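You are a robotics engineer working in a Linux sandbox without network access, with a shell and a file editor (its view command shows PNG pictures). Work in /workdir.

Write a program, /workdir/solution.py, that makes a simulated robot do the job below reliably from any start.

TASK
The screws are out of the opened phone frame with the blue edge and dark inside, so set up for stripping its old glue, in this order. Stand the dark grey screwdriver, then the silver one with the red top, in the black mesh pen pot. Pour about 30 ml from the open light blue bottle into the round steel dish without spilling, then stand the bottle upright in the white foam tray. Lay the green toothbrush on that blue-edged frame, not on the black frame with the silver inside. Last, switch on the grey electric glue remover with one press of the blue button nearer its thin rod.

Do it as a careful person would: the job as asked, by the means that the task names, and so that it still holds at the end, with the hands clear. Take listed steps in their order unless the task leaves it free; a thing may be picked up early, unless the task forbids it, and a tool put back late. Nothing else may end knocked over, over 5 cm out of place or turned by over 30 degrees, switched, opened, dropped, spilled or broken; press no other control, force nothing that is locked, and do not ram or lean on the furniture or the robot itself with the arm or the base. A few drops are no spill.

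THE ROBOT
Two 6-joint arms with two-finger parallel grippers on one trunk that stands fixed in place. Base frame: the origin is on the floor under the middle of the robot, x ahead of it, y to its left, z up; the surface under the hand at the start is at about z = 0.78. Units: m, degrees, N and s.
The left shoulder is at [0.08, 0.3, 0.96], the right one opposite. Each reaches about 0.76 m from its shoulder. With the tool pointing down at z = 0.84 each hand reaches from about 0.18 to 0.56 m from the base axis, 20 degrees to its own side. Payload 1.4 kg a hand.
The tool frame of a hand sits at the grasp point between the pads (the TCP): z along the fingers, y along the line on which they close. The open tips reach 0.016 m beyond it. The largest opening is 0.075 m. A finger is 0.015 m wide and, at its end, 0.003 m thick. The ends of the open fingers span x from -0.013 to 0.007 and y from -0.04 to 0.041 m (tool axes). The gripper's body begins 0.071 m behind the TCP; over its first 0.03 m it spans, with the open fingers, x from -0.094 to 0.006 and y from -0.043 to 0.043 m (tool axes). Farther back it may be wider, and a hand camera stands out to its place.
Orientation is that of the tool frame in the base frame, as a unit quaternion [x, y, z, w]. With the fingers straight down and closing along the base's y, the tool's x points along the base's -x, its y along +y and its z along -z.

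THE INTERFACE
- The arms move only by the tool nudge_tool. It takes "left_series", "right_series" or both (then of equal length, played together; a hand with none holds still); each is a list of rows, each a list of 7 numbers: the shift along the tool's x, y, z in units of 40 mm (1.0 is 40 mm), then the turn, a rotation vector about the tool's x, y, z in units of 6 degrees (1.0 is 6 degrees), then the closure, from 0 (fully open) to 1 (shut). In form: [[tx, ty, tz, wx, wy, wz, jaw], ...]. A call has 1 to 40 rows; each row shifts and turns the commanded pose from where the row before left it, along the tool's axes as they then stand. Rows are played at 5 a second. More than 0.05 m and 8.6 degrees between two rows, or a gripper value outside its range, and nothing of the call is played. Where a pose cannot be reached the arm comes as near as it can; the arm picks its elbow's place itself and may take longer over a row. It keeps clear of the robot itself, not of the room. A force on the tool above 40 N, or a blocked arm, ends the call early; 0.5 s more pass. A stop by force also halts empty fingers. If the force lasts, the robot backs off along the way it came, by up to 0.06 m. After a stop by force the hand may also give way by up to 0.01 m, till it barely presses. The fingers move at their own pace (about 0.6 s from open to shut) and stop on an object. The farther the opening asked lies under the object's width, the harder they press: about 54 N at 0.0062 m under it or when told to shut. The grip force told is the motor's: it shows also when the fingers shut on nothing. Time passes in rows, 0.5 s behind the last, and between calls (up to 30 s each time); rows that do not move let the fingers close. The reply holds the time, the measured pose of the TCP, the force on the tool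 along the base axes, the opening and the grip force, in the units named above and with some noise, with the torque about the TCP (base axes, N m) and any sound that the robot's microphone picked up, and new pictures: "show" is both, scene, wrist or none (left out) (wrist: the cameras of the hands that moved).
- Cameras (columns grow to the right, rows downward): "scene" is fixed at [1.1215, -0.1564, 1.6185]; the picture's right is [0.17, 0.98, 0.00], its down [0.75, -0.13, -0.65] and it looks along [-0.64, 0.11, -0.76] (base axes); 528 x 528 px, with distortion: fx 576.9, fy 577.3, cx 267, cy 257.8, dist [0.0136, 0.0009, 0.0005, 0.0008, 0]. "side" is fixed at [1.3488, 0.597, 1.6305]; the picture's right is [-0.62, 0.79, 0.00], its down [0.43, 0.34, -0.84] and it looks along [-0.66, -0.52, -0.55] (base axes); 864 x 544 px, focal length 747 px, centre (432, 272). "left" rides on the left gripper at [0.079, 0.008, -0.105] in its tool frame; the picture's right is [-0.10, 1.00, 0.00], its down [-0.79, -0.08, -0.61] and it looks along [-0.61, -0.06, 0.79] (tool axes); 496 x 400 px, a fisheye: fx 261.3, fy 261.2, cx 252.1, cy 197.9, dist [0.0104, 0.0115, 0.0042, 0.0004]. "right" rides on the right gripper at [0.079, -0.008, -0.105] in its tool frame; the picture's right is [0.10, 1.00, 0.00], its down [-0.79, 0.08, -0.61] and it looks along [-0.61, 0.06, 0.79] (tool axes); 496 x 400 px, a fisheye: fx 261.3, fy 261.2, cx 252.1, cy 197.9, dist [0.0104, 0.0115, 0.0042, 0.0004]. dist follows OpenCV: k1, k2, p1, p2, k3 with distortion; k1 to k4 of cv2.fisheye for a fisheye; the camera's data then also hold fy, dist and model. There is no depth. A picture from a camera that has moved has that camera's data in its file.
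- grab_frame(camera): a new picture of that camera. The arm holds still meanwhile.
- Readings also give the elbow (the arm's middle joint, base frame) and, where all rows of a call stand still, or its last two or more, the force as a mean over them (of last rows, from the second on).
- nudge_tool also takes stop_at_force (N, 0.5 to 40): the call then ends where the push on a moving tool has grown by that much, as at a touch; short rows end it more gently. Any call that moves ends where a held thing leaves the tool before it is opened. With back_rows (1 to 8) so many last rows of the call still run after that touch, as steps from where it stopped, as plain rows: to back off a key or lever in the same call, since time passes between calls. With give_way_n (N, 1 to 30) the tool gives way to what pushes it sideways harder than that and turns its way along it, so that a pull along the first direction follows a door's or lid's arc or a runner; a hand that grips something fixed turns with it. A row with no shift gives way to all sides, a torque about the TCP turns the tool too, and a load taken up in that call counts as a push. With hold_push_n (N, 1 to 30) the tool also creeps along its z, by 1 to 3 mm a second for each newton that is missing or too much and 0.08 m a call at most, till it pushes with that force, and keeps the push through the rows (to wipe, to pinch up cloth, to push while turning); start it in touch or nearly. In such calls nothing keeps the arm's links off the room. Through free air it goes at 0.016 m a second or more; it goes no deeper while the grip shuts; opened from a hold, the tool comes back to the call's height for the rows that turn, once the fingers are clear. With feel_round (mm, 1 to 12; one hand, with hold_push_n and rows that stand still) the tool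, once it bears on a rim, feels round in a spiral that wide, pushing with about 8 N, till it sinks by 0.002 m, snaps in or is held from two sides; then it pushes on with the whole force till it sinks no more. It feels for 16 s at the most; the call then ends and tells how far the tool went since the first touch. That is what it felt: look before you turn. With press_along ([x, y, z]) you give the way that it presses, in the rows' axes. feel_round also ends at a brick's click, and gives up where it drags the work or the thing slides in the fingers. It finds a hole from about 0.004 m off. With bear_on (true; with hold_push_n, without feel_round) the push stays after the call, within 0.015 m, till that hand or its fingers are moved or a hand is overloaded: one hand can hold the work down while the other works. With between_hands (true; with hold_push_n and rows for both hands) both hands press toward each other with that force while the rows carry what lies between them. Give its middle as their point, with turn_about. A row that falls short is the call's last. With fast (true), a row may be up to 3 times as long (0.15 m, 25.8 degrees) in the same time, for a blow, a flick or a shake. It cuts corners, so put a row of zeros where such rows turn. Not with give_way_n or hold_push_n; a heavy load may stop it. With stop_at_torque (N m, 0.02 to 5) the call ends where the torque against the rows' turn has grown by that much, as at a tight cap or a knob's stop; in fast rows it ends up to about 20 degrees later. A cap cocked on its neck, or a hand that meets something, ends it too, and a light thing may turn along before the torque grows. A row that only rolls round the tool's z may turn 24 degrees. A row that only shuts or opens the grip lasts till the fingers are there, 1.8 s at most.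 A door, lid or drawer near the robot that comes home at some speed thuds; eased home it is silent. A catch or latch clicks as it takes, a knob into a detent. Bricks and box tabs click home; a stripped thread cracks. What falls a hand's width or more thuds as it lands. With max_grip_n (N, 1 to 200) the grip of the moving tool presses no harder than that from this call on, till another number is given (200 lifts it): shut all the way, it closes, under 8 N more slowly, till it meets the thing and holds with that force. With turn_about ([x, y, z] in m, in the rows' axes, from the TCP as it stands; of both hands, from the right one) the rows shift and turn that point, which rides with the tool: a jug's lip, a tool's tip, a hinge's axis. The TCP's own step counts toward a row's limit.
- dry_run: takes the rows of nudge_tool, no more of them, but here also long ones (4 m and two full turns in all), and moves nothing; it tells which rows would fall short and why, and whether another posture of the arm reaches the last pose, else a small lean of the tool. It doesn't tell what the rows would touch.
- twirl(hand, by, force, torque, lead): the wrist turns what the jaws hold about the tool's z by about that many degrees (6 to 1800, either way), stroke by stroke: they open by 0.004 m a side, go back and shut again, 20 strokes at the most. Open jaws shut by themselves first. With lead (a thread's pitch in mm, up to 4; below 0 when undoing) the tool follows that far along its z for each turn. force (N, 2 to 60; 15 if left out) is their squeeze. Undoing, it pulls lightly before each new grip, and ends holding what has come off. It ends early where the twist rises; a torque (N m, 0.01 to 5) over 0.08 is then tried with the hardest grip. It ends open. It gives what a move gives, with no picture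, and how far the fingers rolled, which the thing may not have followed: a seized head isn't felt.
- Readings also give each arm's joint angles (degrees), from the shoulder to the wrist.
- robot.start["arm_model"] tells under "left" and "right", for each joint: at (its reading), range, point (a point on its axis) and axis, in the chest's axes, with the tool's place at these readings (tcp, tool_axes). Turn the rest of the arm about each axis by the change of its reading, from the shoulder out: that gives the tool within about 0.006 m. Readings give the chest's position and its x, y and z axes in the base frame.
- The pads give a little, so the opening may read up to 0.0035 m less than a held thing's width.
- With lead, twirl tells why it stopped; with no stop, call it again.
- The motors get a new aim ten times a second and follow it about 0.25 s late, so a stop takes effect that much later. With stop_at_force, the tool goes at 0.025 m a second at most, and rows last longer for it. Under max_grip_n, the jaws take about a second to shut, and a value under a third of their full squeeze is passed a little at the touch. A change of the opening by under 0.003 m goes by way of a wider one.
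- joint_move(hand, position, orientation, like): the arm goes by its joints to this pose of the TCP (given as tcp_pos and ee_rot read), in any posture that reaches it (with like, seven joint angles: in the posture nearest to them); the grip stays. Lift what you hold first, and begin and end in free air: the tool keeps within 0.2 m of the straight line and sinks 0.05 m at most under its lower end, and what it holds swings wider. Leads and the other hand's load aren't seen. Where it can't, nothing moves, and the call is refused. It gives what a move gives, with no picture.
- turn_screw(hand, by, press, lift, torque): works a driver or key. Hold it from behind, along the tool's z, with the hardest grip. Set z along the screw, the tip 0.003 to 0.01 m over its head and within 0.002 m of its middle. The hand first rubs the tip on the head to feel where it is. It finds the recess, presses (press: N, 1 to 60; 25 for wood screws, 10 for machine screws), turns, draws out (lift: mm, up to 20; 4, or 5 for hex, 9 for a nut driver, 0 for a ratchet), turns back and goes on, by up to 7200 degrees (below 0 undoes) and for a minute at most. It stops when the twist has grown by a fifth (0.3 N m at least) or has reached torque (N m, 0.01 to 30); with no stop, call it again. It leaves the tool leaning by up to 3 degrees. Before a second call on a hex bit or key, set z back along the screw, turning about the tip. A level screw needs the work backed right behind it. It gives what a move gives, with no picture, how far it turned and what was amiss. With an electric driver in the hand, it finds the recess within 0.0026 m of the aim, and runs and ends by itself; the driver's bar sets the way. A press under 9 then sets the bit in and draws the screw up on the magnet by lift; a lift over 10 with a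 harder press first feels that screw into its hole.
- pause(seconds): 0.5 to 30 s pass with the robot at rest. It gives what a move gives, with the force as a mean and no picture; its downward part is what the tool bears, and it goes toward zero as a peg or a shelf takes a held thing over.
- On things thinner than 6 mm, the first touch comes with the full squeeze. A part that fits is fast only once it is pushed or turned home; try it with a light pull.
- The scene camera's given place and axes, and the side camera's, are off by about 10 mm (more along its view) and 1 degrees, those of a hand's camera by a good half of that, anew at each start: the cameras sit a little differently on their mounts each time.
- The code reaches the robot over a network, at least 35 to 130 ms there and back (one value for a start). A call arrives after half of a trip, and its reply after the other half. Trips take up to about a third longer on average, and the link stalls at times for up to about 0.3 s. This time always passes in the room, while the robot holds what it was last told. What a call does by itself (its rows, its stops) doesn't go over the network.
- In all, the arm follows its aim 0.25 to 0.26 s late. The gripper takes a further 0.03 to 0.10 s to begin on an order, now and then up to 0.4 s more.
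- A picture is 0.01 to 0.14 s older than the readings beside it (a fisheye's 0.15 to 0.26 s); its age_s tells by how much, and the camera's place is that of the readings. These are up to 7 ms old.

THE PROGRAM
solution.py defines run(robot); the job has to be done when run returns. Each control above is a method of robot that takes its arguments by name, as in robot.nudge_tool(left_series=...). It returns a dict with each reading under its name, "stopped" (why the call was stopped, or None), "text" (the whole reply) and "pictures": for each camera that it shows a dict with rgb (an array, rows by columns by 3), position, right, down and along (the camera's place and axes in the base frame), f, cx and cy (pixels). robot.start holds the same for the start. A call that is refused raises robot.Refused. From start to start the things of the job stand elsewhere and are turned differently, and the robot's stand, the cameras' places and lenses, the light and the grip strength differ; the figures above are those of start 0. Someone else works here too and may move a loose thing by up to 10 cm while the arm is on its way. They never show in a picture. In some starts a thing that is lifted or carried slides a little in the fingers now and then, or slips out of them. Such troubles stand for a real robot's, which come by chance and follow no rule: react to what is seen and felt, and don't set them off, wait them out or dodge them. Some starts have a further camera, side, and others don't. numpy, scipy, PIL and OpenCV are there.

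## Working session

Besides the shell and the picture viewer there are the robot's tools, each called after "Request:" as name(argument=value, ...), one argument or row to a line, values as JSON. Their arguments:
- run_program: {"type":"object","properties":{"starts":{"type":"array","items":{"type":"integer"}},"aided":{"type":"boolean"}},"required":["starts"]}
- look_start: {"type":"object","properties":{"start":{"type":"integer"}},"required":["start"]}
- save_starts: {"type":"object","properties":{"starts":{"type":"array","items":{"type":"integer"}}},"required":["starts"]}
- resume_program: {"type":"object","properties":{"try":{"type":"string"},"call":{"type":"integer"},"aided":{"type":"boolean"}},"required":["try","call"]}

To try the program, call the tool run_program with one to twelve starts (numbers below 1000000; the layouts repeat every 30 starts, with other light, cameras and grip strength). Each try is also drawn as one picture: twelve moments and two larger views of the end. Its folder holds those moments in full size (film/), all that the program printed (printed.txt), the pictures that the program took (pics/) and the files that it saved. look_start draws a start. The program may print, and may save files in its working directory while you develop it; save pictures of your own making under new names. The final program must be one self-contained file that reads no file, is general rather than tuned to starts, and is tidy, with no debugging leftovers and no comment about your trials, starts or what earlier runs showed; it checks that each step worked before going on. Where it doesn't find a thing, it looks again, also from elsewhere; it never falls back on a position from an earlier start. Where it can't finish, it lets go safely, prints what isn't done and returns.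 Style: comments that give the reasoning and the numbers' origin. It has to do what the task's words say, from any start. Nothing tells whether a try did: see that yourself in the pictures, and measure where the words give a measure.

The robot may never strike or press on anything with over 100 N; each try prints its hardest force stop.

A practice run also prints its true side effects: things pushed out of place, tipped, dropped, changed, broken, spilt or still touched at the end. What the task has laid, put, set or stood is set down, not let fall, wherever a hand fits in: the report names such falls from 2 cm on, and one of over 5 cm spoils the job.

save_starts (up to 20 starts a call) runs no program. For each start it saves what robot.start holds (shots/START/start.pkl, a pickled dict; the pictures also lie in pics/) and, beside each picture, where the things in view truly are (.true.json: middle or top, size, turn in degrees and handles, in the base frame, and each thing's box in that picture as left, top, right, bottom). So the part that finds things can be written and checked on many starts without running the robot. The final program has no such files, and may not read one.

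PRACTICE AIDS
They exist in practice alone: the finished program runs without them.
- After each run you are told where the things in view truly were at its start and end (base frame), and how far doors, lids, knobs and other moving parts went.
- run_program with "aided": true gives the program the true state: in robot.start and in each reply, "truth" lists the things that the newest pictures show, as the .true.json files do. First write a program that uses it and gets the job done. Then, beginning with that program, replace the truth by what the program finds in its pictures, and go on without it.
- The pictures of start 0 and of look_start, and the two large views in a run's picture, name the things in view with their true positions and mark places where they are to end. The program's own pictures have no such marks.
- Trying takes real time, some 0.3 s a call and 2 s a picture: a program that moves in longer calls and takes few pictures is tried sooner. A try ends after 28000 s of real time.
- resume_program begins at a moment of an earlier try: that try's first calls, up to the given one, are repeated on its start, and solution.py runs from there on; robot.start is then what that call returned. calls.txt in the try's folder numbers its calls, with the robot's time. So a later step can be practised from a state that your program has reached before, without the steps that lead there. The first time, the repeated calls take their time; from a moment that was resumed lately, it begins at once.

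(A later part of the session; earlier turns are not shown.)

```bash
cd /workdir; cat src/a_geometry.py src/b_survey.py | head -c 29000
```

```text
from contextlib import contextmanager

import cv2
import numpy as np
from scipy import ndimage, sparse
from scipy.optimize import differential_evolution
from scipy.sparse import csgraph
from scipy.sparse.linalg import spsolve
from scipy.spatial.transform import Rotation

BENCH = 0.78        # height of the work surface, from the robot's description
FULL_OPEN = 0.075   # the gripper's largest opening
UP = np.array([0.0, 0.0, 1.0])
SIDES = ("left", "right")


class Setback(Exception):
    """A step did not work out; the message tells why."""


BREAKDOWNS = ValueError, IndexError, cv2.error   # how a fit can end on pictures that show nothing of use


# ---------------------------------------------------------------------------
# Geometry. A pose is a 4 x 4 matrix; most helpers take whole stacks of them.
# ---------------------------------------------------------------------------

def unit(v):
    v = np.asarray(v, float)
    return v / np.linalg.norm(v, axis=-1, keepdims=True)


def skew(v):
    half = np.zeros(v.shape[:-1] + (3, 3))
    half[..., 1, 0], half[..., 0, 2], half[..., 2, 1] = v[..., 2], v[..., 1], v[..., 0]
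    return half - half.swapaxes(-1, -2)


def pose(rotation=np.eye(3), position=np.zeros(3)):
    rotation, position = np.asarray(rotation, float), np.asarray(position, float)
    out = np.zeros(np.broadcast_shapes(rotation.shape[:-2], position.shape[:-1]) + (4, 4))
    out[..., :3, :3], out[..., :3, 3], out[..., 3, 3] = rotation, position, 1
    return out


def shift(x=0.0, y=0.0, z=0.0):
    return pose(position=np.stack(np.broadcast_arrays(x, y, z), -1))


def turn(axis, angle):
    """A turn by `angle` (radians) about the axis "x", "y" or "z", or about a unit vector."""
    k = skew(np.eye(3)["xyz".index(axis)] if isinstance(axis, str) else axis)
    angle = np.asarray(angle, float)[..., None, None]
    return pose(np.eye(3) + np.sin(angle) * k + (1 - np.cos(angle)) * (k @ k))


def twist(six):
    """The pose for a rotation vector followed by a position."""
    return pose(Rotation.from_rotvec(six[:3]).as_matrix(), six[3:])


def rotvec(frame):
    return Rotation.from_matrix(frame[..., :3, :3]).as_rotvec()


def inverse(frame):
    back = frame[..., :3, :3].swapaxes(-1, -2)
    return pose(back, -(back @ frame[..., :3, 3:])[..., 0])


def apply(frame, points):
    return points @ frame[..., :3, :3].swapaxes(-1, -2) + frame[..., None, :3, 3]


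def from_axes(axes, position):
    """The pose with these (rounded) x, y and z axes."""
    u, _, v = np.linalg.svd(np.array(axes, float).T)
    return pose(u @ v, position)


def blend(a, b, part):
    """The pose `part` of the way from a to b, along a straight line and the shortest turn."""
    swing = Rotation.from_rotvec(part * rotvec(inverse(a) @ b)).as_matrix()
    return pose(a[:3, :3] @ swing, a[:3, 3] + part * (b[:3, 3] - a[:3, 3]))


def heading(frame):
    """The direction of a frame's x axis, seen from above."""
    return np.arctan2(frame[..., 1, 0], frame[..., 0, 0])


def tilt_of(frame):
    """The degrees by which a frame's z axis is off the vertical."""
    return np.degrees(np.arccos(np.clip(frame[..., 2, 2], -1, 1)))


def apart(a, b):
    return np.linalg.norm(a[..., :3, 3] - b[..., :3, 3], axis=-1)


def alike(a, b, distance, angle):
    return apart(a, b) < distance and np.linalg.norm(rotvec(inverse(a) @ b)) < angle


def drift(a, b):
    """How far a thing has moved between two poses, at its worst end."""
    ends = np.array([[-0.06, 0, 0], [0.06, 0, 0]])
    return np.linalg.norm(apply(a, ends) - apply(b, ends), axis=-1).max(-1)


def combinations(*choices):
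    """One flat array for each choice; together they list every combination."""
    return [grid.ravel() for grid in np.meshgrid(*choices, indexing="ij")]


DOWN = turn("y", np.pi)   # fingers straight down, closing along y


class Chain:
    """One arm's kinematics in the base frame, from the robot's own arm model."""

    JOINTS = [0, 1, 3, 4, 5, 6]   # the third of the seven listed joints does not exist on this arm

    def __init__(self, start, side):
        model = start["arm_model"][side]
        chest = from_axes(start["chest axes"], start["chest position"])
        self.at = np.radians(model["at"])[self.JOINTS]
        self.limits = np.radians(model["range"])[self.JOINTS]
        self.points = apply(chest, np.array(model["point"])[self.JOINTS])
        self.axes = unit(np.array(model["axis"])[self.JOINTS]) @ chest[:3, :3].T
        self.home = chest @ from_axes(model["tool_axes"], model["tcp"])
        # The closed-form inverse needs the link sizes. They are read off in a square posture:
        # the arm ahead, the upper arm upright and the hand straight down.
        self.square = np.radians([0, 0, 90, 90, 90, 0])
        points, axes = self.joints(self.square)
        self.tool = self.forward(self.square)
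        self.base, self.shoulder = points[0], points[1]
        self.upper, self.fore = points[2] - points[1], points[3] - points[2]
        self.drop = points[3, 2] - points[4, 2]
        self.wrist = apply(inverse(self.tool), np.array([[*points[5, :2], points[4, 2]]]))[0]
        self.signs = np.sign([axes[0, 2], axes[4, 0], axes[5, 2]])

    def links(self, q):
        """How each link is displaced from the model's posture."""
        out, total = [], np.eye(4)
        for j in range(6):
            step = turn(self.axes[j], q[..., j] - self.at[j])
            step[..., :3, 3] = self.points[j] - step[..., :3, :3] @ self.points[j]
            total = total @ step
            out.append(total)
        return np.stack(out, -3)

    def forward(self, q):
        return self.links(q)[..., 5, :, :] @ self.home

    def joints(self, q):
        """A point on each joint's axis, and the axis."""
        links = self.links(q)
        return (apply(links, self.points[:, None])[..., 0, :],
                (links[..., :3, :3] @ self.axes[..., None])[..., 0])

    def outreach(self, q):
        """How far the wrist lies ahead of the base's axis; over it, the arm would have to whirl round."""
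        shoulder, elbow, pitch = np.moveaxis(np.cumsum((q - self.square)[..., 1:4], -1), -1, 0)
        return (self.shoulder[0] - self.base[0] - self.drop * np.sin(pitch)
                + sum(link[0] * np.cos(angle) + link[2] * np.sin(angle)
                      for link, angle in ((self.upper, shoulder), (self.fore, elbow))))

    def backward(self, tool):
        """Joint angles, elbow up, for a tool pose; NaN where the arm is too short."""
        wrist = apply(tool, self.wrist[None])[..., 0, :] - self.base
        bearing = np.arctan2(wrist[..., 1], wrist[..., 0])
        local = turn("z", -bearing) @ tool
        pitch = np.arctan2(local[..., 0, 2], local[..., 2, 2]) % (2 * np.pi)
        yaw = np.arcsin(np.clip(local[..., 1, 2], -1, 1))
        rest = turn("x", -yaw) @ turn("y", np.pi - pitch) @ local @ inverse(self.tool)
        roll = np.arctan2(rest[..., 1, 0], rest[..., 0, 0])
        offset = self.shoulder - self.base
        out = np.hypot(wrist[..., 0], wrist[..., 1]) - offset[0] - self.drop * np.sin(pitch)
        high = wrist[..., 2] - offset[2] - self.drop * np.cos(pitch)
        a, b = np.linalg.norm(self.upper), np.linalg.norm(self.fore)
        with np.errstate(invalid="ignore"):
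            bend = np.arccos((out ** 2 + high ** 2 - a * a - b * b) / (2 * a * b))
        lean = np.arctan2(out, high) - np.arctan2(b * np.sin(bend), a + b * np.cos(bend))
        shoulder = lean - np.arctan2(self.upper[0], self.upper[2])
        elbow = lean + bend - np.arctan2(self.fore[0], self.fore[2]) - shoulder
        return self.square + np.stack([bearing * self.signs[0], shoulder, elbow,
                                       pitch - np.pi - shoulder - elbow,
                                       yaw * self.signs[1], roll * self.signs[2]], -1)


# ---------------------------------------------------------------------------
# The hand's shape, in the tool frame
# ---------------------------------------------------------------------------

TIP = 0.016   # how far the fingertips reach beyond the TCP
# A finger is a triangular plate with its straight edge on the camera's side. Sections of it,
# measured in the hand cameras' pictures: z, the x of its slanted edge, its thickness.
FINGER = np.array([[TIP, -0.004, 0.003], [0.004, -0.012, 0.004], [-0.016, -0.026, 0.009],
                   [-0.039, -0.048, 0.017], [-0.052, -0.066, 0.024], [-0.060, -0.094, 0.025]])
FINGER_EDGE = 0.006


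def finger_points(opening, sign, count=12):
    """Points on the four long edges of one finger and down the middle of its back."""
    z = np.linspace(TIP, FINGER[-1, 0], count)
    slant, thick = (np.interp(-z, -FINGER[:, 0], FINGER[:, k]) for k in (1, 2))
    edge = np.full(count, FINGER_EDGE)
    lines = [(edge, 0 * z), (slant, 0 * z), (edge, thick), (slant, thick / 2), ((edge + slant) / 2, thick)]
    return np.vstack([np.c_[x, sign * (opening / 2 + y), z] for x, y in lines])


# ---------------------------------------------------------------------------
# Pictures, and the self-calibration that makes all cameras and both arms agree
# ---------------------------------------------------------------------------

ORANGE = np.array([190.0, 126.0, 66.0])   # the bench's colour, to which all pictures are balanced


def colour(darkest, lightest, red, blue):
    """A range of colours: of brightness, and of log(red / green) and log(blue / green)."""
    low, high = np.array([np.log([darkest + 4, lightest + 4]), red, blue], np.float32).T
    return [((low + high) / 2, (high - low) / 2)]


def likeness(tones, ranges):
    """1 well inside one of these ranges of colours, 0.5 on its border and 0 far outside."""
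    away = [np.square(np.square((tones[..., :3] - middle) / half)).sum(-1) for middle, half in ranges]
    return 1 / (1 + np.square(np.min(away, 0)))


# Read off balanced pictures, in which grey looks a little blue.
BARE = colour(35, 330, (0.28, 0.53), (-0.88, -0.38))
GROUND = BARE + colour(35, 130, (0.52, 0.95), (-0.1, 0.36))   # the bench or its dark red work mat
DARK = colour(4, 125, (-0.48, 0.27), (-0.32, 0.45))
BLACK = colour(-2, 62, (-2.0, 0.4), (-0.4, 1.6))
STEEL = colour(50, 450, (-0.42, 0.26), (-0.32, 0.40))
SILVER = colour(75, 450, (-0.38, 0.18), (-0.22, 0.38))
CAP = colour(85, 450, (-0.38, 0.3), (-0.22, 0.38))
WHITE = colour(135, 400, (-0.32, 0.10), (-0.15, 0.28))
RED = colour(15, 190, (0.58, 2.6), (-0.35, 1.3))
CRIMSON = colour(25, 260, (0.55, 2.6), (0.32, 1.4))   # bluer than the mat
GREEN = colour(70, 330, (-0.70, 0.06), (-0.40, 0.03))
LIGHT_BLUE = (colour(22, 260, (-0.75, -0.17), (0.06, 0.39)) + colour(22, 260, (-1.1, -0.44), (0.12, 0.48))
              + colour(8, 200, (-2.0, -0.75), (0.2, 0.7)))   # greener than other blue things, at any depth of shade
BLUE = colour(50, 260, (-1.0, -0.15), (0.24, 0.9))


class View:
    """One picture with its lens and its pose. The survey keeps `frame` corrected."""

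    def __init__(self, camera, picture, tool=None, opening=0.0):
        self.camera, self.lens = camera, picture
        self.told = from_axes([picture[k] for k in ("right", "down", "along")], picture["position"])
        self.frame = self.told
        self.told_tool = self.tool = tool     # the hand's pose, for a hand camera
        self.wobble = np.zeros(6)             # what the arm's error model leaves unexplained
        self.usable = self._usable(opening)
        # Cameras differ in gain and colour cast, so each picture is balanced on the orange bench.
        smooth = cv2.GaussianBlur(picture["rgb"].astype(np.float32), (0, 0), 0.6)
        red, green, blue = np.moveaxis(smooth, -1, 0)
        warm = (red > 70) & (green > 0.45 * red) & (green < 0.82 * red) & (blue < 0.7 * green)
        gain = ORANGE / np.median(smooth[warm], 0) if warm.sum() > 500 else 1
        self.smooth = (smooth * gain).astype(np.float32)
        red, green, blue = np.moveaxis(np.log(self.smooth + 4), -1, 0)
        # Brightness and hue apart, so that shade changes only the first; then where the room is seen.
        self.tones = np.dstack([(red + green + blue) / 3, red - green, blue - green, self.usable])

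    def shows(self, shade):
        """1 where the picture has this colour."""
        return (likeness(self.tones, shade) > 0.5) * self.tones[..., 3]

    @property
    def eye(self):
        return self.frame[:3, 3]

    def pixels(self, points):
        """Where these points of the base frame lie in the picture."""
        frame = self.frame.astype(points.dtype)
        x, y, z = np.moveaxis((points - frame[:3, 3]) @ frame[:3, :3], -1, 0)
        k = [float(value) for value in self.lens.get("dist", np.zeros(5))]
        if self.lens.get("model") == "fisheye":
            r = np.sqrt(x * x + y * y) + 1e-9
            angle = np.arctan2(r, z)
            a2 = angle * angle
            scale = angle * (1 + a2 * (k[0] + a2 * (k[1] + a2 * (k[2] + a2 * k[3])))) / r
            u, v = x * scale, y * scale
        else:
            x, y = x / np.maximum(z, 0.01), y / np.maximum(z, 0.01)
            r2 = x * x + y * y
            scale = 1 + r2 * (k[0] + r2 * (k[1] + r2 * k[4]))
            u = x * scale + 2 * k[2] * x * y + k[3] * (r2 + 2 * x * x)
            v = y * scale + 2 * k[3] * x * y + k[2] * (r2 + 2 * y * y)
        return np.stack([self.lens["f"] * u + self.lens["cx"],
                         self.lens.get("fy", self.lens["f"]) * v + self.lens["cy"]], -1)

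    def detail(self, points):
        """How much this view counts at a point: its pixels per square millimetre of bench."""
        line = self.eye - points
        return 1e-6 * self.lens["f"] ** 2 * (0.3 + 0.7 * abs(unit(line)[..., 2])) / (line ** 2).sum(-1)

    def sample(self, image, points):
        """The values of a picture-sized array at these points; zero outside the picture."""
        where = self.pixels(points).astype(np.float32)
        where = where.reshape(-1, where.shape[-2], 2)
        values = np.concatenate([cv2.remap(image, where[i:i + 30000], None, cv2.INTER_LINEAR)
                                 for i in range(0, len(where), 30000)])   # OpenCV's size limit
        return values.reshape(points.shape[:-1] + image.shape[2:])

    def hide(self, shape):
        """Leave out of all fits what lies behind these balls (rows of x, y, z and radius)."""
        lines = shape[:, :3] - self.eye
        far = np.linalg.norm(lines, axis=1)
        ahead = lines @ self.frame[:3, 2] > 0.3 * far
        shown = np.ones(self.usable.shape, np.float32)
        for centre, radius in zip(self.pixels(shape[ahead, :3]), self.lens["f"] * shape[ahead, 3] / far[ahead]):
            cv2.circle(shown, tuple(int(k) for k in centre), int(1.2 * radius) + 3, 0, -1)
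        self.tones[..., 3] *= shown
        return self

    def _usable(self, opening):
        """1 where the picture shows the room, 0 on its own hand and in the fisheye's dark corners."""
        height, width = self.lens["rgb"].shape[:2]
        usable = np.ones((height, width), np.float32)
        if self.tool is not None:
            parts = [finger_points(opening, sign) for sign in (-1, 1)]
            outlines = [self.pixels(apply(self.tool, part)) for part in parts]
            base = np.vstack(outlines)[:, 1].max() - 0.12 * height   # the body fills the rest below
            for outline in outlines:
                cv2.fillConvexPoly(usable, cv2.convexHull(outline.astype(np.int32)), 0)
            usable[int(base):] = 0
            rows, columns = np.indices(usable.shape)
            usable[np.hypot(columns - width / 2, rows - height / 2) > 0.57 * width] = 0
            # The camera sits up to some 8 mm off its nominal place, which is about 18 px on the fingers.
            usable = cv2.erode(usable, cv2.getStructuringElement(cv2.MORPH_ELLIPSE, (37, 37)))
        return usable


def plan_grid(xs, ys, z):
    return np.stack(np.broadcast_arrays(xs[:, None], ys[None, :], z), -1)


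class Survey:
    """Bundle adjustment of all pictures, with the arms' errors among the unknowns.

    The arms are read 2 to 6 degrees off, but nearly all of that is one fixed offset in each joint.
    Small patches on the bench are matched from picture to picture, and the joint offsets and all
    cameras' mounts are solved for. That brings hands and cameras to agree within 1 to 2 mm.
    """

    # Expected size of each unknown (radians, m), from the robot's description.
    JOINT, HAND_MOUNT, FIXED_MOUNT = [0.05] * 6, [0.008] * 3 + [0.004] * 3, [0.02] * 3 + [0.012] * 3
    WOBBLE = [0.0025] * 3 + [0.0007] * 3   # play and sag, which the offsets do not explain
    TIPS = np.array([[0.004, -0.0395, TIP], [0.004, 0.0395, TIP]])   # the open fingers' very ends
    HALF = 10                              # a patch has 2 * HALF + 1 cells a side

    def __init__(self, chains):
        self.chains = chains
        self.offsets = {side: np.zeros(6) for side in SIDES}
        self.mounts = {camera: np.zeros(6) for camera in (*SIDES, "scene", "side")}
        self.views, self.recent = [], []   # all that count; those among them that count for a while only
        self.marks = np.zeros((0, 3))   # the patches' places
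        self.sources = []               # for each: the view that it is cut from, and its ray there
        self.bare = []                  # for each: whether it is a speck on the bare bench
        self.sightings = {}             # (view, mark number) -> ray in the camera's frame
        self.tips = {}                  # side -> a view of its camera, and the open fingertips' pixels

    def correct(self, side, told):
        """The true pose of a tool that is read at `told`."""
        chain = self.chains[side]
        q = chain.backward(told)
        if np.isnan(q).any():
            return told
        return chain.forward(q + self.offsets[side]) @ inverse(chain.forward(q)) @ told

    def place(self, view):
        """Set a view's pose from the present calibration."""
        if view.tool is None:
            view.frame = view.told.copy()
        else:
            view.tool = self.correct(view.camera, view.told_tool)
            view.frame = view.tool @ inverse(view.told_tool) @ view.told
        view.frame = view.frame @ twist(self.mounts[view.camera] + view.wobble)
        return view

    def add(self, view):
        """Tie a new picture to the earlier ones, improve the calibration with it, and make new marks from it."""
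        known = len({other for other, _ in self.sightings if other.camera == view.camera})
        self.views.append(self.place(view))
        old = len(self.marks)
        if old:
            if known < 4:   # 6 degrees at 0.5 m and a slant are some 8 cm on the bench
                self._match(view, range(old), cell=0.002, reach=40)
                self._solve([30, 15, 8, 4, 2, 2])
            self._match(view, range(old), cell=0.0013, reach=9)
            self._solve([4, 2, 1])
        self._spawn(view)
        for other in self.views[:-1]:
            self._match(other, range(old, len(self.marks)), cell=0.0013, reach=7)
        if old:
            self._solve([2, 1, 1])
        return view

    def tie(self, view):
        """Fit the calibration to a picture taken during the work too, until six newer ones have come."""
        self.views.append(view)
        self.recent.append(view)
        if len(self.recent) > 6:
            self.views.remove(self.recent.pop(0))
            self.sightings = {key: ray for key, ray in self.sightings.items() if key[0] in self.views}
        self._match(view, range(len(self.marks)), cell=0.0013, reach=14)
        self._solve([8, 4, 2, 1])
        return view

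    def find_tips(self, views):
        """Find the open fingertips in a hand's pictures; that fixes the camera against its fingers."""
        view = views[0]
        # The fingers are dark in every picture, while the background is bright in at least one.
        brightest = np.max([v.smooth[..., 0] for v in views], 0)
        found = []
        for u, v in view.pixels(apply(view.tool, self.TIPS)).astype(int):
            crop = cv2.resize(brightest[v - 25:v + 35, u - 25:u + 25], None, fx=4, fy=4)
            parts, _ = ndimage.label(crop < (crop.min() + np.percentile(crop, 80)) / 2)
            rows, columns = np.nonzero(parts == np.bincount(parts[-1], minlength=2)[1:].argmax() + 1)
            end = rows < rows.min(initial=0x7fff) + 8
            if not 20 < end.sum() < 300 or rows.min() == 0:   # no slim tip stands out
                return
            found.append([u - 25 + (columns[end].mean() - 1.5) / 4, v - 25 + (rows.min() - 2) / 4])
        self.tips[view.camera] = view, np.array(found)
        self._solve([2, 1, 1])

    def _tip_terms(self):
        """The fingertips' misses and their slopes, as rows of the least-squares problem."""
        slopes, misses = np.zeros((4 * len(SIDES), 6 * len(self._unknowns()))), np.zeros(4 * len(SIDES))
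        for k, side in enumerate(SIDES):
            if side in self.tips:
                view, found = self.tips[side]
                tips = apply(view.frame @ twist(view.wobble) @ inverse(view.frame) @ view.tool, self.TIPS)
                seen = view.pixels(tips)
                misses[4 * k:4 * k + 4] = (seen - found).ravel()
                for i, nudge in enumerate(1e-4 * np.eye(6)):
                    moved = apply(view.frame @ twist(-nudge) @ inverse(view.frame), tips)
                    slopes[4 * k:4 * k + 4, 6 * (2 + k) + i] = (view.pixels(moved) - seen).ravel() / 1e-4
        trust = 2 / (1 + misses ** 2 / 25)   # good to half a pixel, unless something else was found
        return slopes * trust[:, None], misses * trust

    def _patches(self, view, centres, cell, half):
        """Top views round these points; the rectifying makes far-apart viewpoints comparable."""
        steps = cell * np.arange(-half, half + 1)
        patches = view.sample(view.smooth, centres[:, None, None] + plan_grid(steps, steps, 0))
        return [cv2.GaussianBlur(patch, (0, 0), 0.0014 / cell) for patch in patches]

    @staticmethod
    def _sees(view, points, margin):
        """Whether a square round each point is in plain view, and not too far off or slanted."""
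        square = points[:, None] + margin * plan_grid(np.arange(-1, 2), np.arange(-1, 2), 0).reshape(-1, 3)
        line = view.eye - points
        steep = line[:, 2] > 0.42 * np.linalg.norm(line, axis=1)
        return steep & (view.sample(view.usable, square).min(1) > 0.5)

    def _match(self, view, marks, cell, reach):
        marks = np.array(marks, int)
        if len(marks):
            marks = marks[self._sees(view, self.marks[marks], 0.012)]
        for m in marks:
            source, ray = self.sources[m]
            self.sightings.pop((view, m), None)
            line = source.frame[:3, :3] @ ray
            centre = source.eye + line * (self.marks[m, 2] - source.eye[2]) / line[2]
            patch = self._patches(source, centre[None], cell, self.HALF)[0]
            window = self._patches(view, self.marks[m][None], cell, self.HALF + reach)[0]
            score = cv2.matchTemplate(window, patch, cv2.TM_CCOEFF_NORMED)
            i, j = np.unravel_index(score.argmax(), score.shape)
            if score[i, j] < 0.8 or min(i, j) == 0 or max(i, j) == 2 * reach:
                continue
            fine = [(a - c) / (2 * (a + c - 2 * b) - 1e-9)
                    for a, b, c in (score[i - 1:i + 2, j], score[i, j - 1:j + 2])]
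            found = self.marks[m] + cell * np.array([i + fine[0] - reach, j + fine[1] - reach, 0])
            self.sightings[view, m] = unit((found - view.eye) @ view.frame[:3, :3])

    def _spawn(self, view):
        """Make new marks from the corners in this view that no mark accounts for yet."""
        cell = 0.002
        xs, ys = np.arange(0.05, 0.9, cell), np.arange(-0.85, 0.85, cell)
        grid = plan_grid(xs, ys, BENCH + 0.004)
        top = cv2.GaussianBlur(view.sample(view.smooth, grid), (0, 0), 0.8)
        bench = view.sample(view.shows(BARE), grid)
        free = self._sees(view, grid[::2, ::2].reshape(-1, 3), 0.016).reshape(grid[::2, ::2].shape[:2])
        free = cv2.resize(free.astype(np.uint8), bench.shape[::-1], interpolation=cv2.INTER_NEAREST)
        free &= cv2.blur(bench, (61, 61)) > 0.15   # on the bench, not on the floor beside it
        for other, m in self.sightings:
            if other is view:
                x, y, _ = self.marks[m]
                cv2.circle(free, (int((y - ys[0]) / cell), int((x - xs[0]) / cell)), 8, 0, -1)
        corners = cv2.goodFeaturesToTrack(top.mean(2), 50 if len(self.marks) else 150, 0.01, 8,
                                          mask=free, blockSize=5)
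        for j, i in ([] if corners is None else corners[:, 0].astype(int)):
            ray = unit((grid[i, j] - view.eye) @ view.frame[:3, :3])
            self.sightings[view, len(self.marks)] = ray
            self.marks = np.vstack([self.marks, grid[i, j]])
            self.sources.append((view, ray))
            self.bare.append(bench[max(i - 6, 0):i + 7, max(j - 6, 0):j + 7].mean() > 0.85)

    def _unknowns(self):
        """All calibration vectors, each with its expected size."""
        return ([(self.offsets[side], self.JOINT) for side in SIDES]
                + [(mount, self.HAND_MOUNT if camera in SIDES else self.FIXED_MOUNT)
                   for camera, mount in self.mounts.items()]
                + [(view.wobble, self.WOBBLE if view.camera in SIDES else [1e-6] * 6) for view in self.views])

    def _view_slopes(self):
        """How each view turns and shifts, in the base frame, with each unknown."""
        slopes = sparse.lil_matrix((6 * len(self.views), 6 * len(self._unknowns())))
        for i, view in enumerate(self.views):
            rows, own = slice(6 * i, 6 * i + 6), np.kron(np.eye(2), view.frame[:3, :3])
            blocks = {2 + list(self.mounts).index(view.camera): own, 2 + len(self.mounts) + i: own}
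            if view.camera in SIDES:
                chain = self.chains[view.camera]
                points, axes = chain.joints(np.nan_to_num(chain.backward(view.tool)))
                blocks[SIDES.index(view.camera)] = np.c_[axes, np.cross(axes, view.eye - points)].T
            for k, block in blocks.items():
                slopes[rows, 6 * k:6 * k + 6] = block
        return slopes.tocsr()

    def _solve(self, tolerances):
        """Gauss-Newton steps. Each discounts the sightings that miss by more than its tolerance (px)."""
        vi, mi = np.array([(self.views.index(view), m) for view, m in self.sightings]).T
        rays = np.array(list(self.sightings.values()))
        across = unit(np.cross(rays, [0, 1, 0]))
        focal = np.array([view.lens["f"] for view in self.views])[vi, None, None]
        across = np.stack([across, np.cross(rays, across)], 1) * focal
        columns = np.c_[6 * vi[:, None] + np.arange(6), 6 * len(self.views) + 3 * mi[:, None] + np.arange(3)]
        where = np.repeat(np.arange(2 * len(vi)), 9), np.repeat(columns, 2, 0).ravel()
        unknowns, bare = self._unknowns(), np.array(self.bare)
        for tolerance in tolerances:
            frames = np.array([view.frame for view in self.views])[vi]
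            line = self.marks[mi] - frames[:, :3, 3]
            far = np.linalg.norm(line, axis=1)[:, None]
            slope = across @ frames[:, :3, :3].swapaxes(1, 2) / far[..., None]
            miss = (slope @ line[..., None])[..., 0]
            slope -= miss[..., None] * (line / far ** 2)[:, None]
            weight = 1 / tolerance / (1 + (miss ** 2).sum(1) / tolerance ** 2)
            entries = np.concatenate([slope @ skew(line), -slope, slope], 2) * weight[:, None, None]
            jacobian = sparse.csr_matrix((entries.ravel(), where),
                                         (2 * len(vi), 6 * len(self.views) + self.marks.size))
            jacobian = jacobian @ sparse.block_diag([self._view_slopes(), sparse.eye(self.marks.size)])
            tip_slopes, tip_misses = self._tip_terms()
            tip_slopes = np.pad(tip_slopes, ((0, 0), (0, self.marks.size)))
            jacobian = sparse.vstack([jacobian, sparse.csr_matrix(tip_slopes)])
            misses = np.r_[(miss * weight[:, None]).ravel(), tip_misses]
            # Specks lie on the bench itself; other marks mostly on flat things, some higher.
            rise = self.marks[:, 2] - BENCH - np.where(bare, 0.0005, 0.006)
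            spread = np.hypot(np.where(bare, 0.002, 0.01), 1.5 * rise)
            stiffness = np.r_[np.concatenate([size for _, size in unknowns]),
                              np.c_[np.full((len(rise), 2), 0.3), spread].ravel()] ** -2
            away = np.r_[np.concatenate([value for value, _ in unknowns]),
                         np.c_[np.zeros((len(rise), 2)), rise].ravel()]
            step = -spsolve((jacobian.T @ jacobian + sparse.diags(stiffness)).tocsc(),
                            jacobian.T @ misses + stiffness * away)
            for k, (value, _) in enumerate(unknowns):
                value += step[6 * k:6 * k + 6]
```

```bash
cd /workdir; cat src/a_geometry.py src/b_survey.py | tail -c +29001
```

```text
            self.marks += step[6 * len(unknowns):].reshape(-1, 3)
            for view in self.views:
                self.place(view)
        self.agreeing = np.bincount(vi[np.linalg.norm(miss, axis=1) < 1.5], minlength=len(self.views))  #D
```

```bash
cd /workdir; cat src/c_motion.py
```

```text
# ---------------------------------------------------------------------------
# What the arms must keep clear of
# ---------------------------------------------------------------------------

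def balls(points, radius):
    """Rows of x, y, z and radius: the form in which all moving shapes are checked."""
    points = np.asarray(points, float)
    return np.concatenate([points, np.broadcast_to(radius, points.shape[:-1])[..., None]], -1)


def carried(frame, shape):
    """A shape of balls given in a frame, in the base frame."""
    return balls(apply(frame, shape[..., :3]), shape[..., 3])


def gap_between(a, b):
    """The least gap between two shapes (or stacks of shapes) of balls."""
    apart = np.linalg.norm(a[..., :, None, :3] - b[..., None, :, :3], axis=-1)
    return (apart - a[..., :, None, 3] - b[..., None, :, 3]).min((-1, -2))


def gap_to_tube(shape, centre, radius, height, wall):
    """The least gap to an upright tube on the bench; a wall thicker than the radius makes it solid."""
    off = np.linalg.norm(shape[..., :2] - centre[:2], axis=-1)
    aside = np.maximum(off - radius, radius - wall - off)
    above = shape[..., 2] - BENCH - height
    outside = np.hypot(np.maximum(aside, 0), np.maximum(above, 0))
    return (outside + np.minimum(np.maximum(aside, above), 0) - shape[..., 3]).min(-1)


def soft_least(terms):
    """Close to the least of the terms, but it also gains a little from each of the others."""
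    return np.where(terms.min(0) > 0, (np.maximum(terms, 1e-6) ** -4).sum(0) ** -0.25, terms.min(0))


class Room:
    """A cautious height map of the bench, plus the tall things of the job as exact shapes."""

    CELL = 0.008
    FLAT, TALLEST = 0.025, 0.26   # phones and tools lying down; a spray can

    def __init__(self):
        self.xs, self.ys = np.arange(-0.1, 1.0, self.CELL), np.arange(-0.95, 0.95, self.CELL)
        self.zs = np.arange(0, self.TALLEST + 0.1, self.CELL)
        # name -> centre, radius, height, wall; the first is the post in the middle of the beam
        self.tubes = {"post": (np.zeros(2), 0.05, 1.0, 0.05)}
        self.shapes = {}   # name -> balls
        self.set_heights(np.full((len(self.xs), len(self.ys)), self.TALLEST))

    def carve(self, views):
        """Wherever a camera sees the bench or its mat through a point, that point is free."""
        levels = self.zs[self.zs < self.TALLEST]
        grid = plan_grid(self.xs, self.ys, BENCH)
        hull, votes = np.full(grid.shape[:2], self.TALLEST), np.zeros(grid.shape[:2], int)
        for view in views:
            ground = cv2.erode(view.shows(GROUND), np.ones((3, 3)))
            free = np.array([view.sample(ground, grid + z * UP) > 0.9 for z in levels])
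            hull = np.minimum(hull, np.where(free.any(0), levels[free.argmax(0)], self.TALLEST))
            votes += free[0]
        # Beside the bench no bench is seen either, but nothing stands there.
        top = np.zeros(votes.shape, np.uint8)
        seen = cv2.erode((votes >= 2).astype(np.uint8), np.ones((3, 3)))
        cv2.fillConvexPoly(top, cv2.convexHull(cv2.findNonZero(seen)), 1)
        hull = ndimage.grey_opening(hull * top, 3)
        # Over a flat thing the carving leaves a tent, which rises no steeper than the cameras look
        # down. Only what is steeper or higher than that counts as tall.
        inward = ndimage.distance_transform_edt(hull > 0, sampling=self.CELL)
        tall = ndimage.binary_dilation(hull > np.minimum(0.045 + inward, 0.12), iterations=5)
        self.set_heights(np.where(tall, hull, np.minimum(hull, self.FLAT)))

    def set_heights(self, heights):
        self.heights = heights
        solid = self.zs <= heights[..., None]
        self.distance = ndimage.distance_transform_edt(~solid, sampling=self.CELL).astype(np.float32)

    def note_tube(self, name, centre, radius, height, wall):
        """Keep an exact shape for this thing, in place of its coarse outline in the height map."""
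        self.tubes[name] = centre, radius, height, wall
        self.flatten(centre, radius + 0.03, height + 0.04)   # what is taller than that is something else

    def flatten(self, centre, radius, highest):
        """Round a point, take all that the height map shows up to this height for flat."""
        wrong = ((np.hypot(self.xs[:, None] - centre[0], self.ys - centre[1]) < radius)
                 & (self.heights > self.FLAT) & (self.heights <= highest))
        if wrong.any():
            self.set_heights(np.where(wrong, self.FLAT, self.heights))

    @contextmanager
    def wary(self):
        """Meanwhile the pot and the bottle count as 10 cm wider all round, since someone may have moved them."""
        tubes, top = self.tubes, 0.135   # as high as the longer screwdriver in the pot
        self.tubes = {name: (tube[0], tube[1] + 0.1, top, 1.0) if 0.05 < tube[2] < top else tube
                      for name, tube in tubes.items()}
        try:
            yield
        finally:
            self.tubes = tubes

    def gap(self, shape, skip=(), over=0.0):
        """The least gap of a shape to the room; the height map counts only from `over` upward."""
        cells = (shape[..., :3] - [self.xs[0], self.ys[0], BENCH - over]) / self.CELL
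        distance = ndimage.map_coordinates(self.distance, np.moveaxis(cells, -1, 0), order=1, mode="nearest")
        gaps = [(distance - shape[..., 3]).min(-1)]
        gaps += [gap_to_tube(shape, *tube) for name, tube in self.tubes.items() if name not in skip]
        gaps += [gap_between(shape, other) for name, other in self.shapes.items() if name not in skip]
        return np.min(gaps, 0)


# ---------------------------------------------------------------------------
# One arm: its moves are planned in true poses and sent in the poses that it reads
# ---------------------------------------------------------------------------

# The gripper's body, its motors, and the camera on its stalk (tool frame).
HAND = np.vstack([balls(np.stack(combinations([-0.082, -0.044, -0.006], [-0.032, 0, 0.032], -0.08), 1), 0.017),
                  [[-0.044, 0, -0.115, 0.035], [-0.044, 0, -0.165, 0.04], [-0.085, 0, -0.105, 0.02],
                   [0.035, 0, -0.118, 0.012], [0.083, 0, -0.112, 0.026]]])
# Two corners of the beam that carries the arms, with the berth that the robot gives it (by dry runs).
BEAM = np.array([[-0.17, -0.45, 0.6], [0.175, 0.45, 0.875]])
NOTHING = np.zeros((0, 4))
# Paces, as metres and degrees in a row.
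STEADY, LOADED, GENTLE, CREEP = (0.04, 8.0), (0.025, 5.0), (0.012, 3.0), (0.006, 1.5)
SAFE_TILT = 56   # degrees; the bottle's narrow neck keeps even a full load in up to about 70


class Arm:
    def __init__(self, robot, side, survey, room):
        self.robot, self.side, self.survey, self.room = robot, side, survey, room
        self.chain, self.reply = survey.chains[side], robot.start
        self.other = None
        # High and drawn in, where the hand hides nothing and is clear of the tallest thing.
        self.rest = shift(0.27, self.chain.base[1], BENCH + 0.33) @ turn("y", -0.6) @ DOWN
        self.aim = self.told             # the commanded pose, which the rows add up from
        self.opening = self.width        # the commanded opening
        self.random = np.random.default_rng(0)
        self.carry(None)

    def carry(self, thing, hold=np.eye(4)):
        """Note what the hand holds, and that thing's pose in the tool frame."""
        self.thing, self.hold = thing, hold
        self.load = carried(hold, thing.shape) if thing else NOTHING
        # The bottle is the only load that the soft joints feel: it adds a degree to the shoulder's sag.
        self.spills = bool(thing and thing.spills)
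        self.sag = np.radians([0, 1.1 * self.spills, 0, 0, 0, 0])

    # -- readings

    @property
    def told(self):
        return pose(Rotation.from_quat(self.reply[self.side + "_ee_rot"]).as_matrix(),
                    self.reply[self.side + "_tcp_pos"])

    @property
    def tool(self):
        return self.survey.correct(self.side, self.told)

    @property
    def q(self):
        return np.radians(self.reply[self.side + "_joint angles"])[Chain.JOINTS] + self.survey.offsets[self.side]

    @property
    def width(self):
        return self.reply[self.side + "_grip_width"]

    def look(self):
        """A picture from this hand, once it is at rest (the pictures are up to 0.26 s old)."""
        self.send([self.aim], show="wrist")
        picture = self.reply["pictures"][self.side]
        view = self.survey.place(View(self.side, picture, self.told, self.width))
        return view.hide(np.vstack([carried(self.tool, self.load), self.other.bulk()]))

    def bulk(self):
        """Balls that cover the whole arm and its load."""
        fingers = balls(np.vstack([finger_points(self.width, sign, 6) for sign in (-1, 1)]), 0.008)
        return np.vstack([self.limbs(self.q), carried(self.tool, np.vstack([HAND, fingers, self.load]))])

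    # -- checks on postures; q may be a whole stack of them

    def slack(self, q):
        """How far (radians) the joints stay from their ends and from the postures where they jump."""
        told = q - self.survey.offsets[self.side]
        low = self.chain.limits[:, 0].copy()
        low[2] = np.radians(25)   # the arm is fully stretched at 14 degrees
        ends = np.minimum(told - low, self.chain.limits[:, 1] - told).min(-1)
        return np.nan_to_num(np.minimum(ends, 5 * (self.chain.outreach(told) - 0.04)), nan=-1)

    def limbs(self, q):
        """Balls along the upper arm and the forearm, and for the wrist's motor."""
        points, _ = self.chain.joints(q)
        wrist = apply(self.chain.forward(q), self.chain.wrist[None])[..., 0, :]
        part = np.linspace(0, 1, 5)[:, None]
        runs = [points[..., k, None, :] * (1 - part) + points[..., k + 1, None, :] * part for k in (1, 2)]
        return balls(np.concatenate([*runs, (wrist + 1.7 * (points[..., 4, :] - wrist))[..., None, :]], -2), 0.04)

    def gaps(self, q, opening=None, load=None, skip=(), working=False):
        """The least gaps of the arm, the hand, and the fingers with the load; below 0 where the robot would balk.

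        When `working`, the fingers and the load may come down among flat things (up to 4 cm).
        """
        tool, limbs = self.chain.forward(q), self.limbs(q)
        opening, load = self.width if opening is None else opening, self.load if load is None else load
        fingers = balls(np.vstack([finger_points(opening, sign, 10) for sign in (-1, 1)]), 0.0)
        hand, slim = carried(tool, HAND), np.concatenate([carried(tool, fingers), carried(tool, load)], -2)
        whole = np.concatenate([hand, slim[..., ::7, :], limbs[..., -1:, :]], -2)
        to_beam = np.linalg.norm(whole[..., :3] - np.clip(whole[..., :3], *BEAM), axis=-1) - whole[..., 3]
        own = np.min([to_beam.min(-1), gap_between(whole, limbs[..., :4, :]) - 0.02,
                      gap_between(whole[..., len(HAND) - 1:-1, :], limbs[..., 4:9, :]) - 0.015], 0)
        others = np.vstack([self.other.limbs(self.other.q), carried(self.other.tool, HAND[-5:]),
                            carried(self.other.tool, np.array([[0, 0, -0.02, 0.05]]))])
        arm = np.minimum(self.room.gap(limbs[..., 4:, :]),
                         gap_between(np.concatenate([whole, limbs[..., 4:, :]], -2), others) - 0.02)
        return np.array([np.where(own > 0, arm, np.minimum(arm, own)), self.room.gap(hand),
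                         self.room.gap(slim, skip, 0.04 if working else 0.0)])

    def gap(self, q, opening=None):
        return self.gaps(q, opening).min(0)

    def lean(self, tool):
        """How many degrees an open bottle in the hand would lean; 0 for any other load."""
        return tilt_of(tool @ self.hold) * self.spills

    def merit(self, legs):
        """How good each of many plans is: 0 is barely possible and 1 is comfortable.

        A leg is: tool poses (plans, steps, 4, 4), the opening, the load, and the things to be touched.
        """
        postures = [self.chain.backward(leg[0]) for leg in legs]
        slack = np.min([self.slack(q).min(-1) for q in postures], 0)
        merit = slack - 10
        possible = np.flatnonzero(slack > 0.03)[:500]
        for part in (possible[i:i + 100] for i in range(0, len(possible), 100)):
            terms = [slack[None, part] / 0.2]
            for q, (_, opening, load, skip) in zip(postures, legs):
                gaps = self.gaps(q[part], opening, load if load.ndim == 2 else load[part, None], skip, True)
                terms.append(np.maximum(gaps.min(-1), -0.1) / [[0.03], [0.02], [0.014]])
            merit[part] = soft_least(np.vstack(terms))
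        return merit

    # -- moves

    def rows(self, aims):
        """The rows that lead from the present commanded pose through these."""
        steps = inverse(np.array([self.aim, *aims[:-1]])) @ np.array(aims)
        closure = np.full(len(steps), np.clip(1 - self.opening / FULL_OPEN, 0, 1))
        return {self.side + "_series": np.c_[steps[:, :3, 3] / 0.04, np.degrees(rotvec(steps)) / 6, closure].tolist()}

    def send(self, aims, **options):
        """Play one row for each of these commanded poses."""
        for i in range(0, len(aims), 40):
            self.reply = self.robot.nudge_tool(**self.rows(aims[i:i + 40]), **options)
            self.aim = aims[i:i + 40][-1]
            trouble = self.reply["stopped"] or next((key for key in self.reply if "out of reach" in key), None)
            # The soft joints trail by up to 2.2 degrees and 13 mm, or 26 mm with the bottle. More means that
            # the robot has held the arm back to keep it clear of itself, which it does without a word.
            if not alike(self.told, self.aim, 0.034 if self.spills else 0.024, 0.07):
                trouble = trouble or "held back"
            if trouble:
                self.regain_aim()
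                raise Setback(f"the {self.side} arm did not finish its move ({trouble})")

    def regain_aim(self):
        """After a stop the commanded pose is unknown; a move to where the hand is sets it anew."""
        self.aim = self.told
        try:
            self.reply = self.robot.joint_move(
                hand=self.side, position=list(self.reply[self.side + "_tcp_pos"]),
                orientation=list(self.reply[self.side + "_ee_rot"]), like=list(self.reply[self.side + "_joint angles"]))
        except self.robot.Refused:
            pass

    def aims(self, postures, pace):
        """Commanded poses through these true postures, in steps no longer than the pace."""
        told = np.vstack([self.chain.backward(self.aim), postures - self.survey.offsets[self.side]])
        told[0] = np.where(np.isnan(told[0]), told[1], told[0])
        dense = np.vstack([np.linspace(a, b, 2 + int(abs(b - a).max() / 0.02))[1:] for a, b in zip(told, told[1:])])
        dense = np.vstack([told[0], dense])
        tools = self.chain.forward(dense)
        steps = inverse(tools[:-1]) @ tools[1:]
        effort = np.max([np.linalg.norm(steps[:, :3, 3], axis=1) / pace[0],
                         np.degrees(np.linalg.norm(rotvec(steps), axis=1)) / pace[1],
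                         np.degrees(abs(np.diff(dense, axis=0)).max(1)) / (1.5 * pace[1])], 0)
        effort = np.r_[0, np.cumsum(effort + 1e-9)]
        marks = np.linspace(0, effort[-1], int(np.ceil(effort[-1])) + 1)[1:]
        return self.chain.forward(np.stack([np.interp(marks, effort, joint) for joint in dense.T], 1))

    def drive(self, postures, pace=STEADY, **options):
        self.send(self.aims(postures, pace), **options)

    def allowed(self, postures):
        """Whether the robot's own check against meeting itself passes this path."""
        aims = self.aims(postures, STEADY)
        aims = aims[np.unique(np.linspace(0, len(aims) - 1, 40).astype(int))]
        return not any("fall short" in key for key in self.robot.dry_run(**self.rows(aims)))

    def line(self, goal, pace=STEADY, **options):
        """Go straight to a true pose."""
        start = self.tool
        postures = self.chain.backward(np.array([blend(start, goal, part) for part in np.linspace(0, 1, 9)[1:]]))
        if self.slack(postures[-1]) < -0.02 or np.isnan(postures).any():
            raise Setback(f"the {self.side} arm cannot follow its path")
        self.drive(postures, pace, **options)

    def settle(self, goal, within=0.001):
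        """The soft joints stop some millimetres short; aim beyond the goal until the hand is there."""
        wanted, offsets = self.chain.backward(goal), self.survey.offsets[self.side]
        for _ in range(5):
            aim = self.chain.backward(self.aim) + 0.85 * (wanted - self.chain.backward(self.tool))
            # Friction and sag make up 13 mm and 2.2 degrees at most; a longer lead would be pressing on something.
            if apart(self.tool, goal) < within or not alike(*self.chain.forward(np.array([aim, wanted - offsets])), 0.016, 0.05):
                break
            self.drive([aim + offsets], GENTLE)
        return apart(self.tool, goal)

    def travel(self, goal):
        """Go to a true pose by a path of postures that keeps clear of everything."""
        start, end = self.q, self.chain.backward(goal)
        if self.slack(end) < 0:
            raise Setback(f"the {self.side} arm cannot reach its goal")
        ends = self.gap(np.array([start, end]) + self.sag)
        steepest = max(SAFE_TILT, self.lean(self.tool), self.lean(goal)) + 1

        def berth(a, b):
            """The least gap on an edge; leaving and arriving at a tight spot does not count."""
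            run = np.linspace(a, b, 3 + int(abs(b - a).max() / 0.04))
            gaps, tools = self.gap(run + self.sag), self.chain.forward(run)
            if self.slack(run[1:]).min() < -0.02 or self.lean(tools).max() > steepest:
                return -1
            excused = np.min([gap - 0.004 + 0.15 * apart(tools, tool) for gap, tool in zip(ends, (self.tool, goal))], 0)
            return gaps[gaps < excused].min(initial=1)

        # A roadmap of postures: above and behind both ends, drawn in from them, then ever more scattered ones.
        nodes = [self.chain.backward(shift(z=rise) @ tool @ shift(z=-back)) for tool in (self.tool, goal)
                 for rise, back in ((0.05, 0), (0.11, 0), (0.04, 0.05))]
        nodes += [np.r_[q[0], self.chain.backward(self.rest)[1:]] for q in (start, end)]
        nodes, berths = [start, end] + [q for q in nodes if self.slack(q) > 0], {}
        for wanted, scatter in zip(np.geomspace(0.03, 0.01, 14), np.linspace(0.1, 0.45, 14)):
            lengths = abs(np.array(nodes)[:, None] - nodes).max(-1) + 0.1
            while True:   # edges are checked only once they lie on the shortest route
                for edge, gap in berths.items():
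                    lengths[edge] *= gap >= wanted
                before = csgraph.dijkstra(lengths, indices=0, return_predecessors=True)[1]
                if before[1] < 0:
                    break
                route = [1]
                while route[0]:
                    route.insert(0, before[route[0]])
                unchecked = [edge for edge in zip(route, route[1:]) if edge not in berths]
                if not unchecked:
                    return self.drive(np.array(nodes)[route[1:]], LOADED if self.thing else STEADY)
                berths[unchecked[-1]] = berth(*(nodes[k] for k in unchecked[-1]))
            more = start + self.random.random((80, 1)) * (end - start)
            more += scatter * self.random.normal([0, -0.7, 0, -0.4, 0, 0], 1, more.shape)
            more = more[(self.slack(more) > 0.05) & (self.lean(self.chain.forward(more)) < SAFE_TILT)]
            nodes += list(more[self.gap(more + self.sag) > 0.035][:3])
        raise Setback(f"the {self.side} arm finds no clear path")

    def grip(self, opening, **options):
        self.opening = opening
        self.send([self.aim], **options)
```

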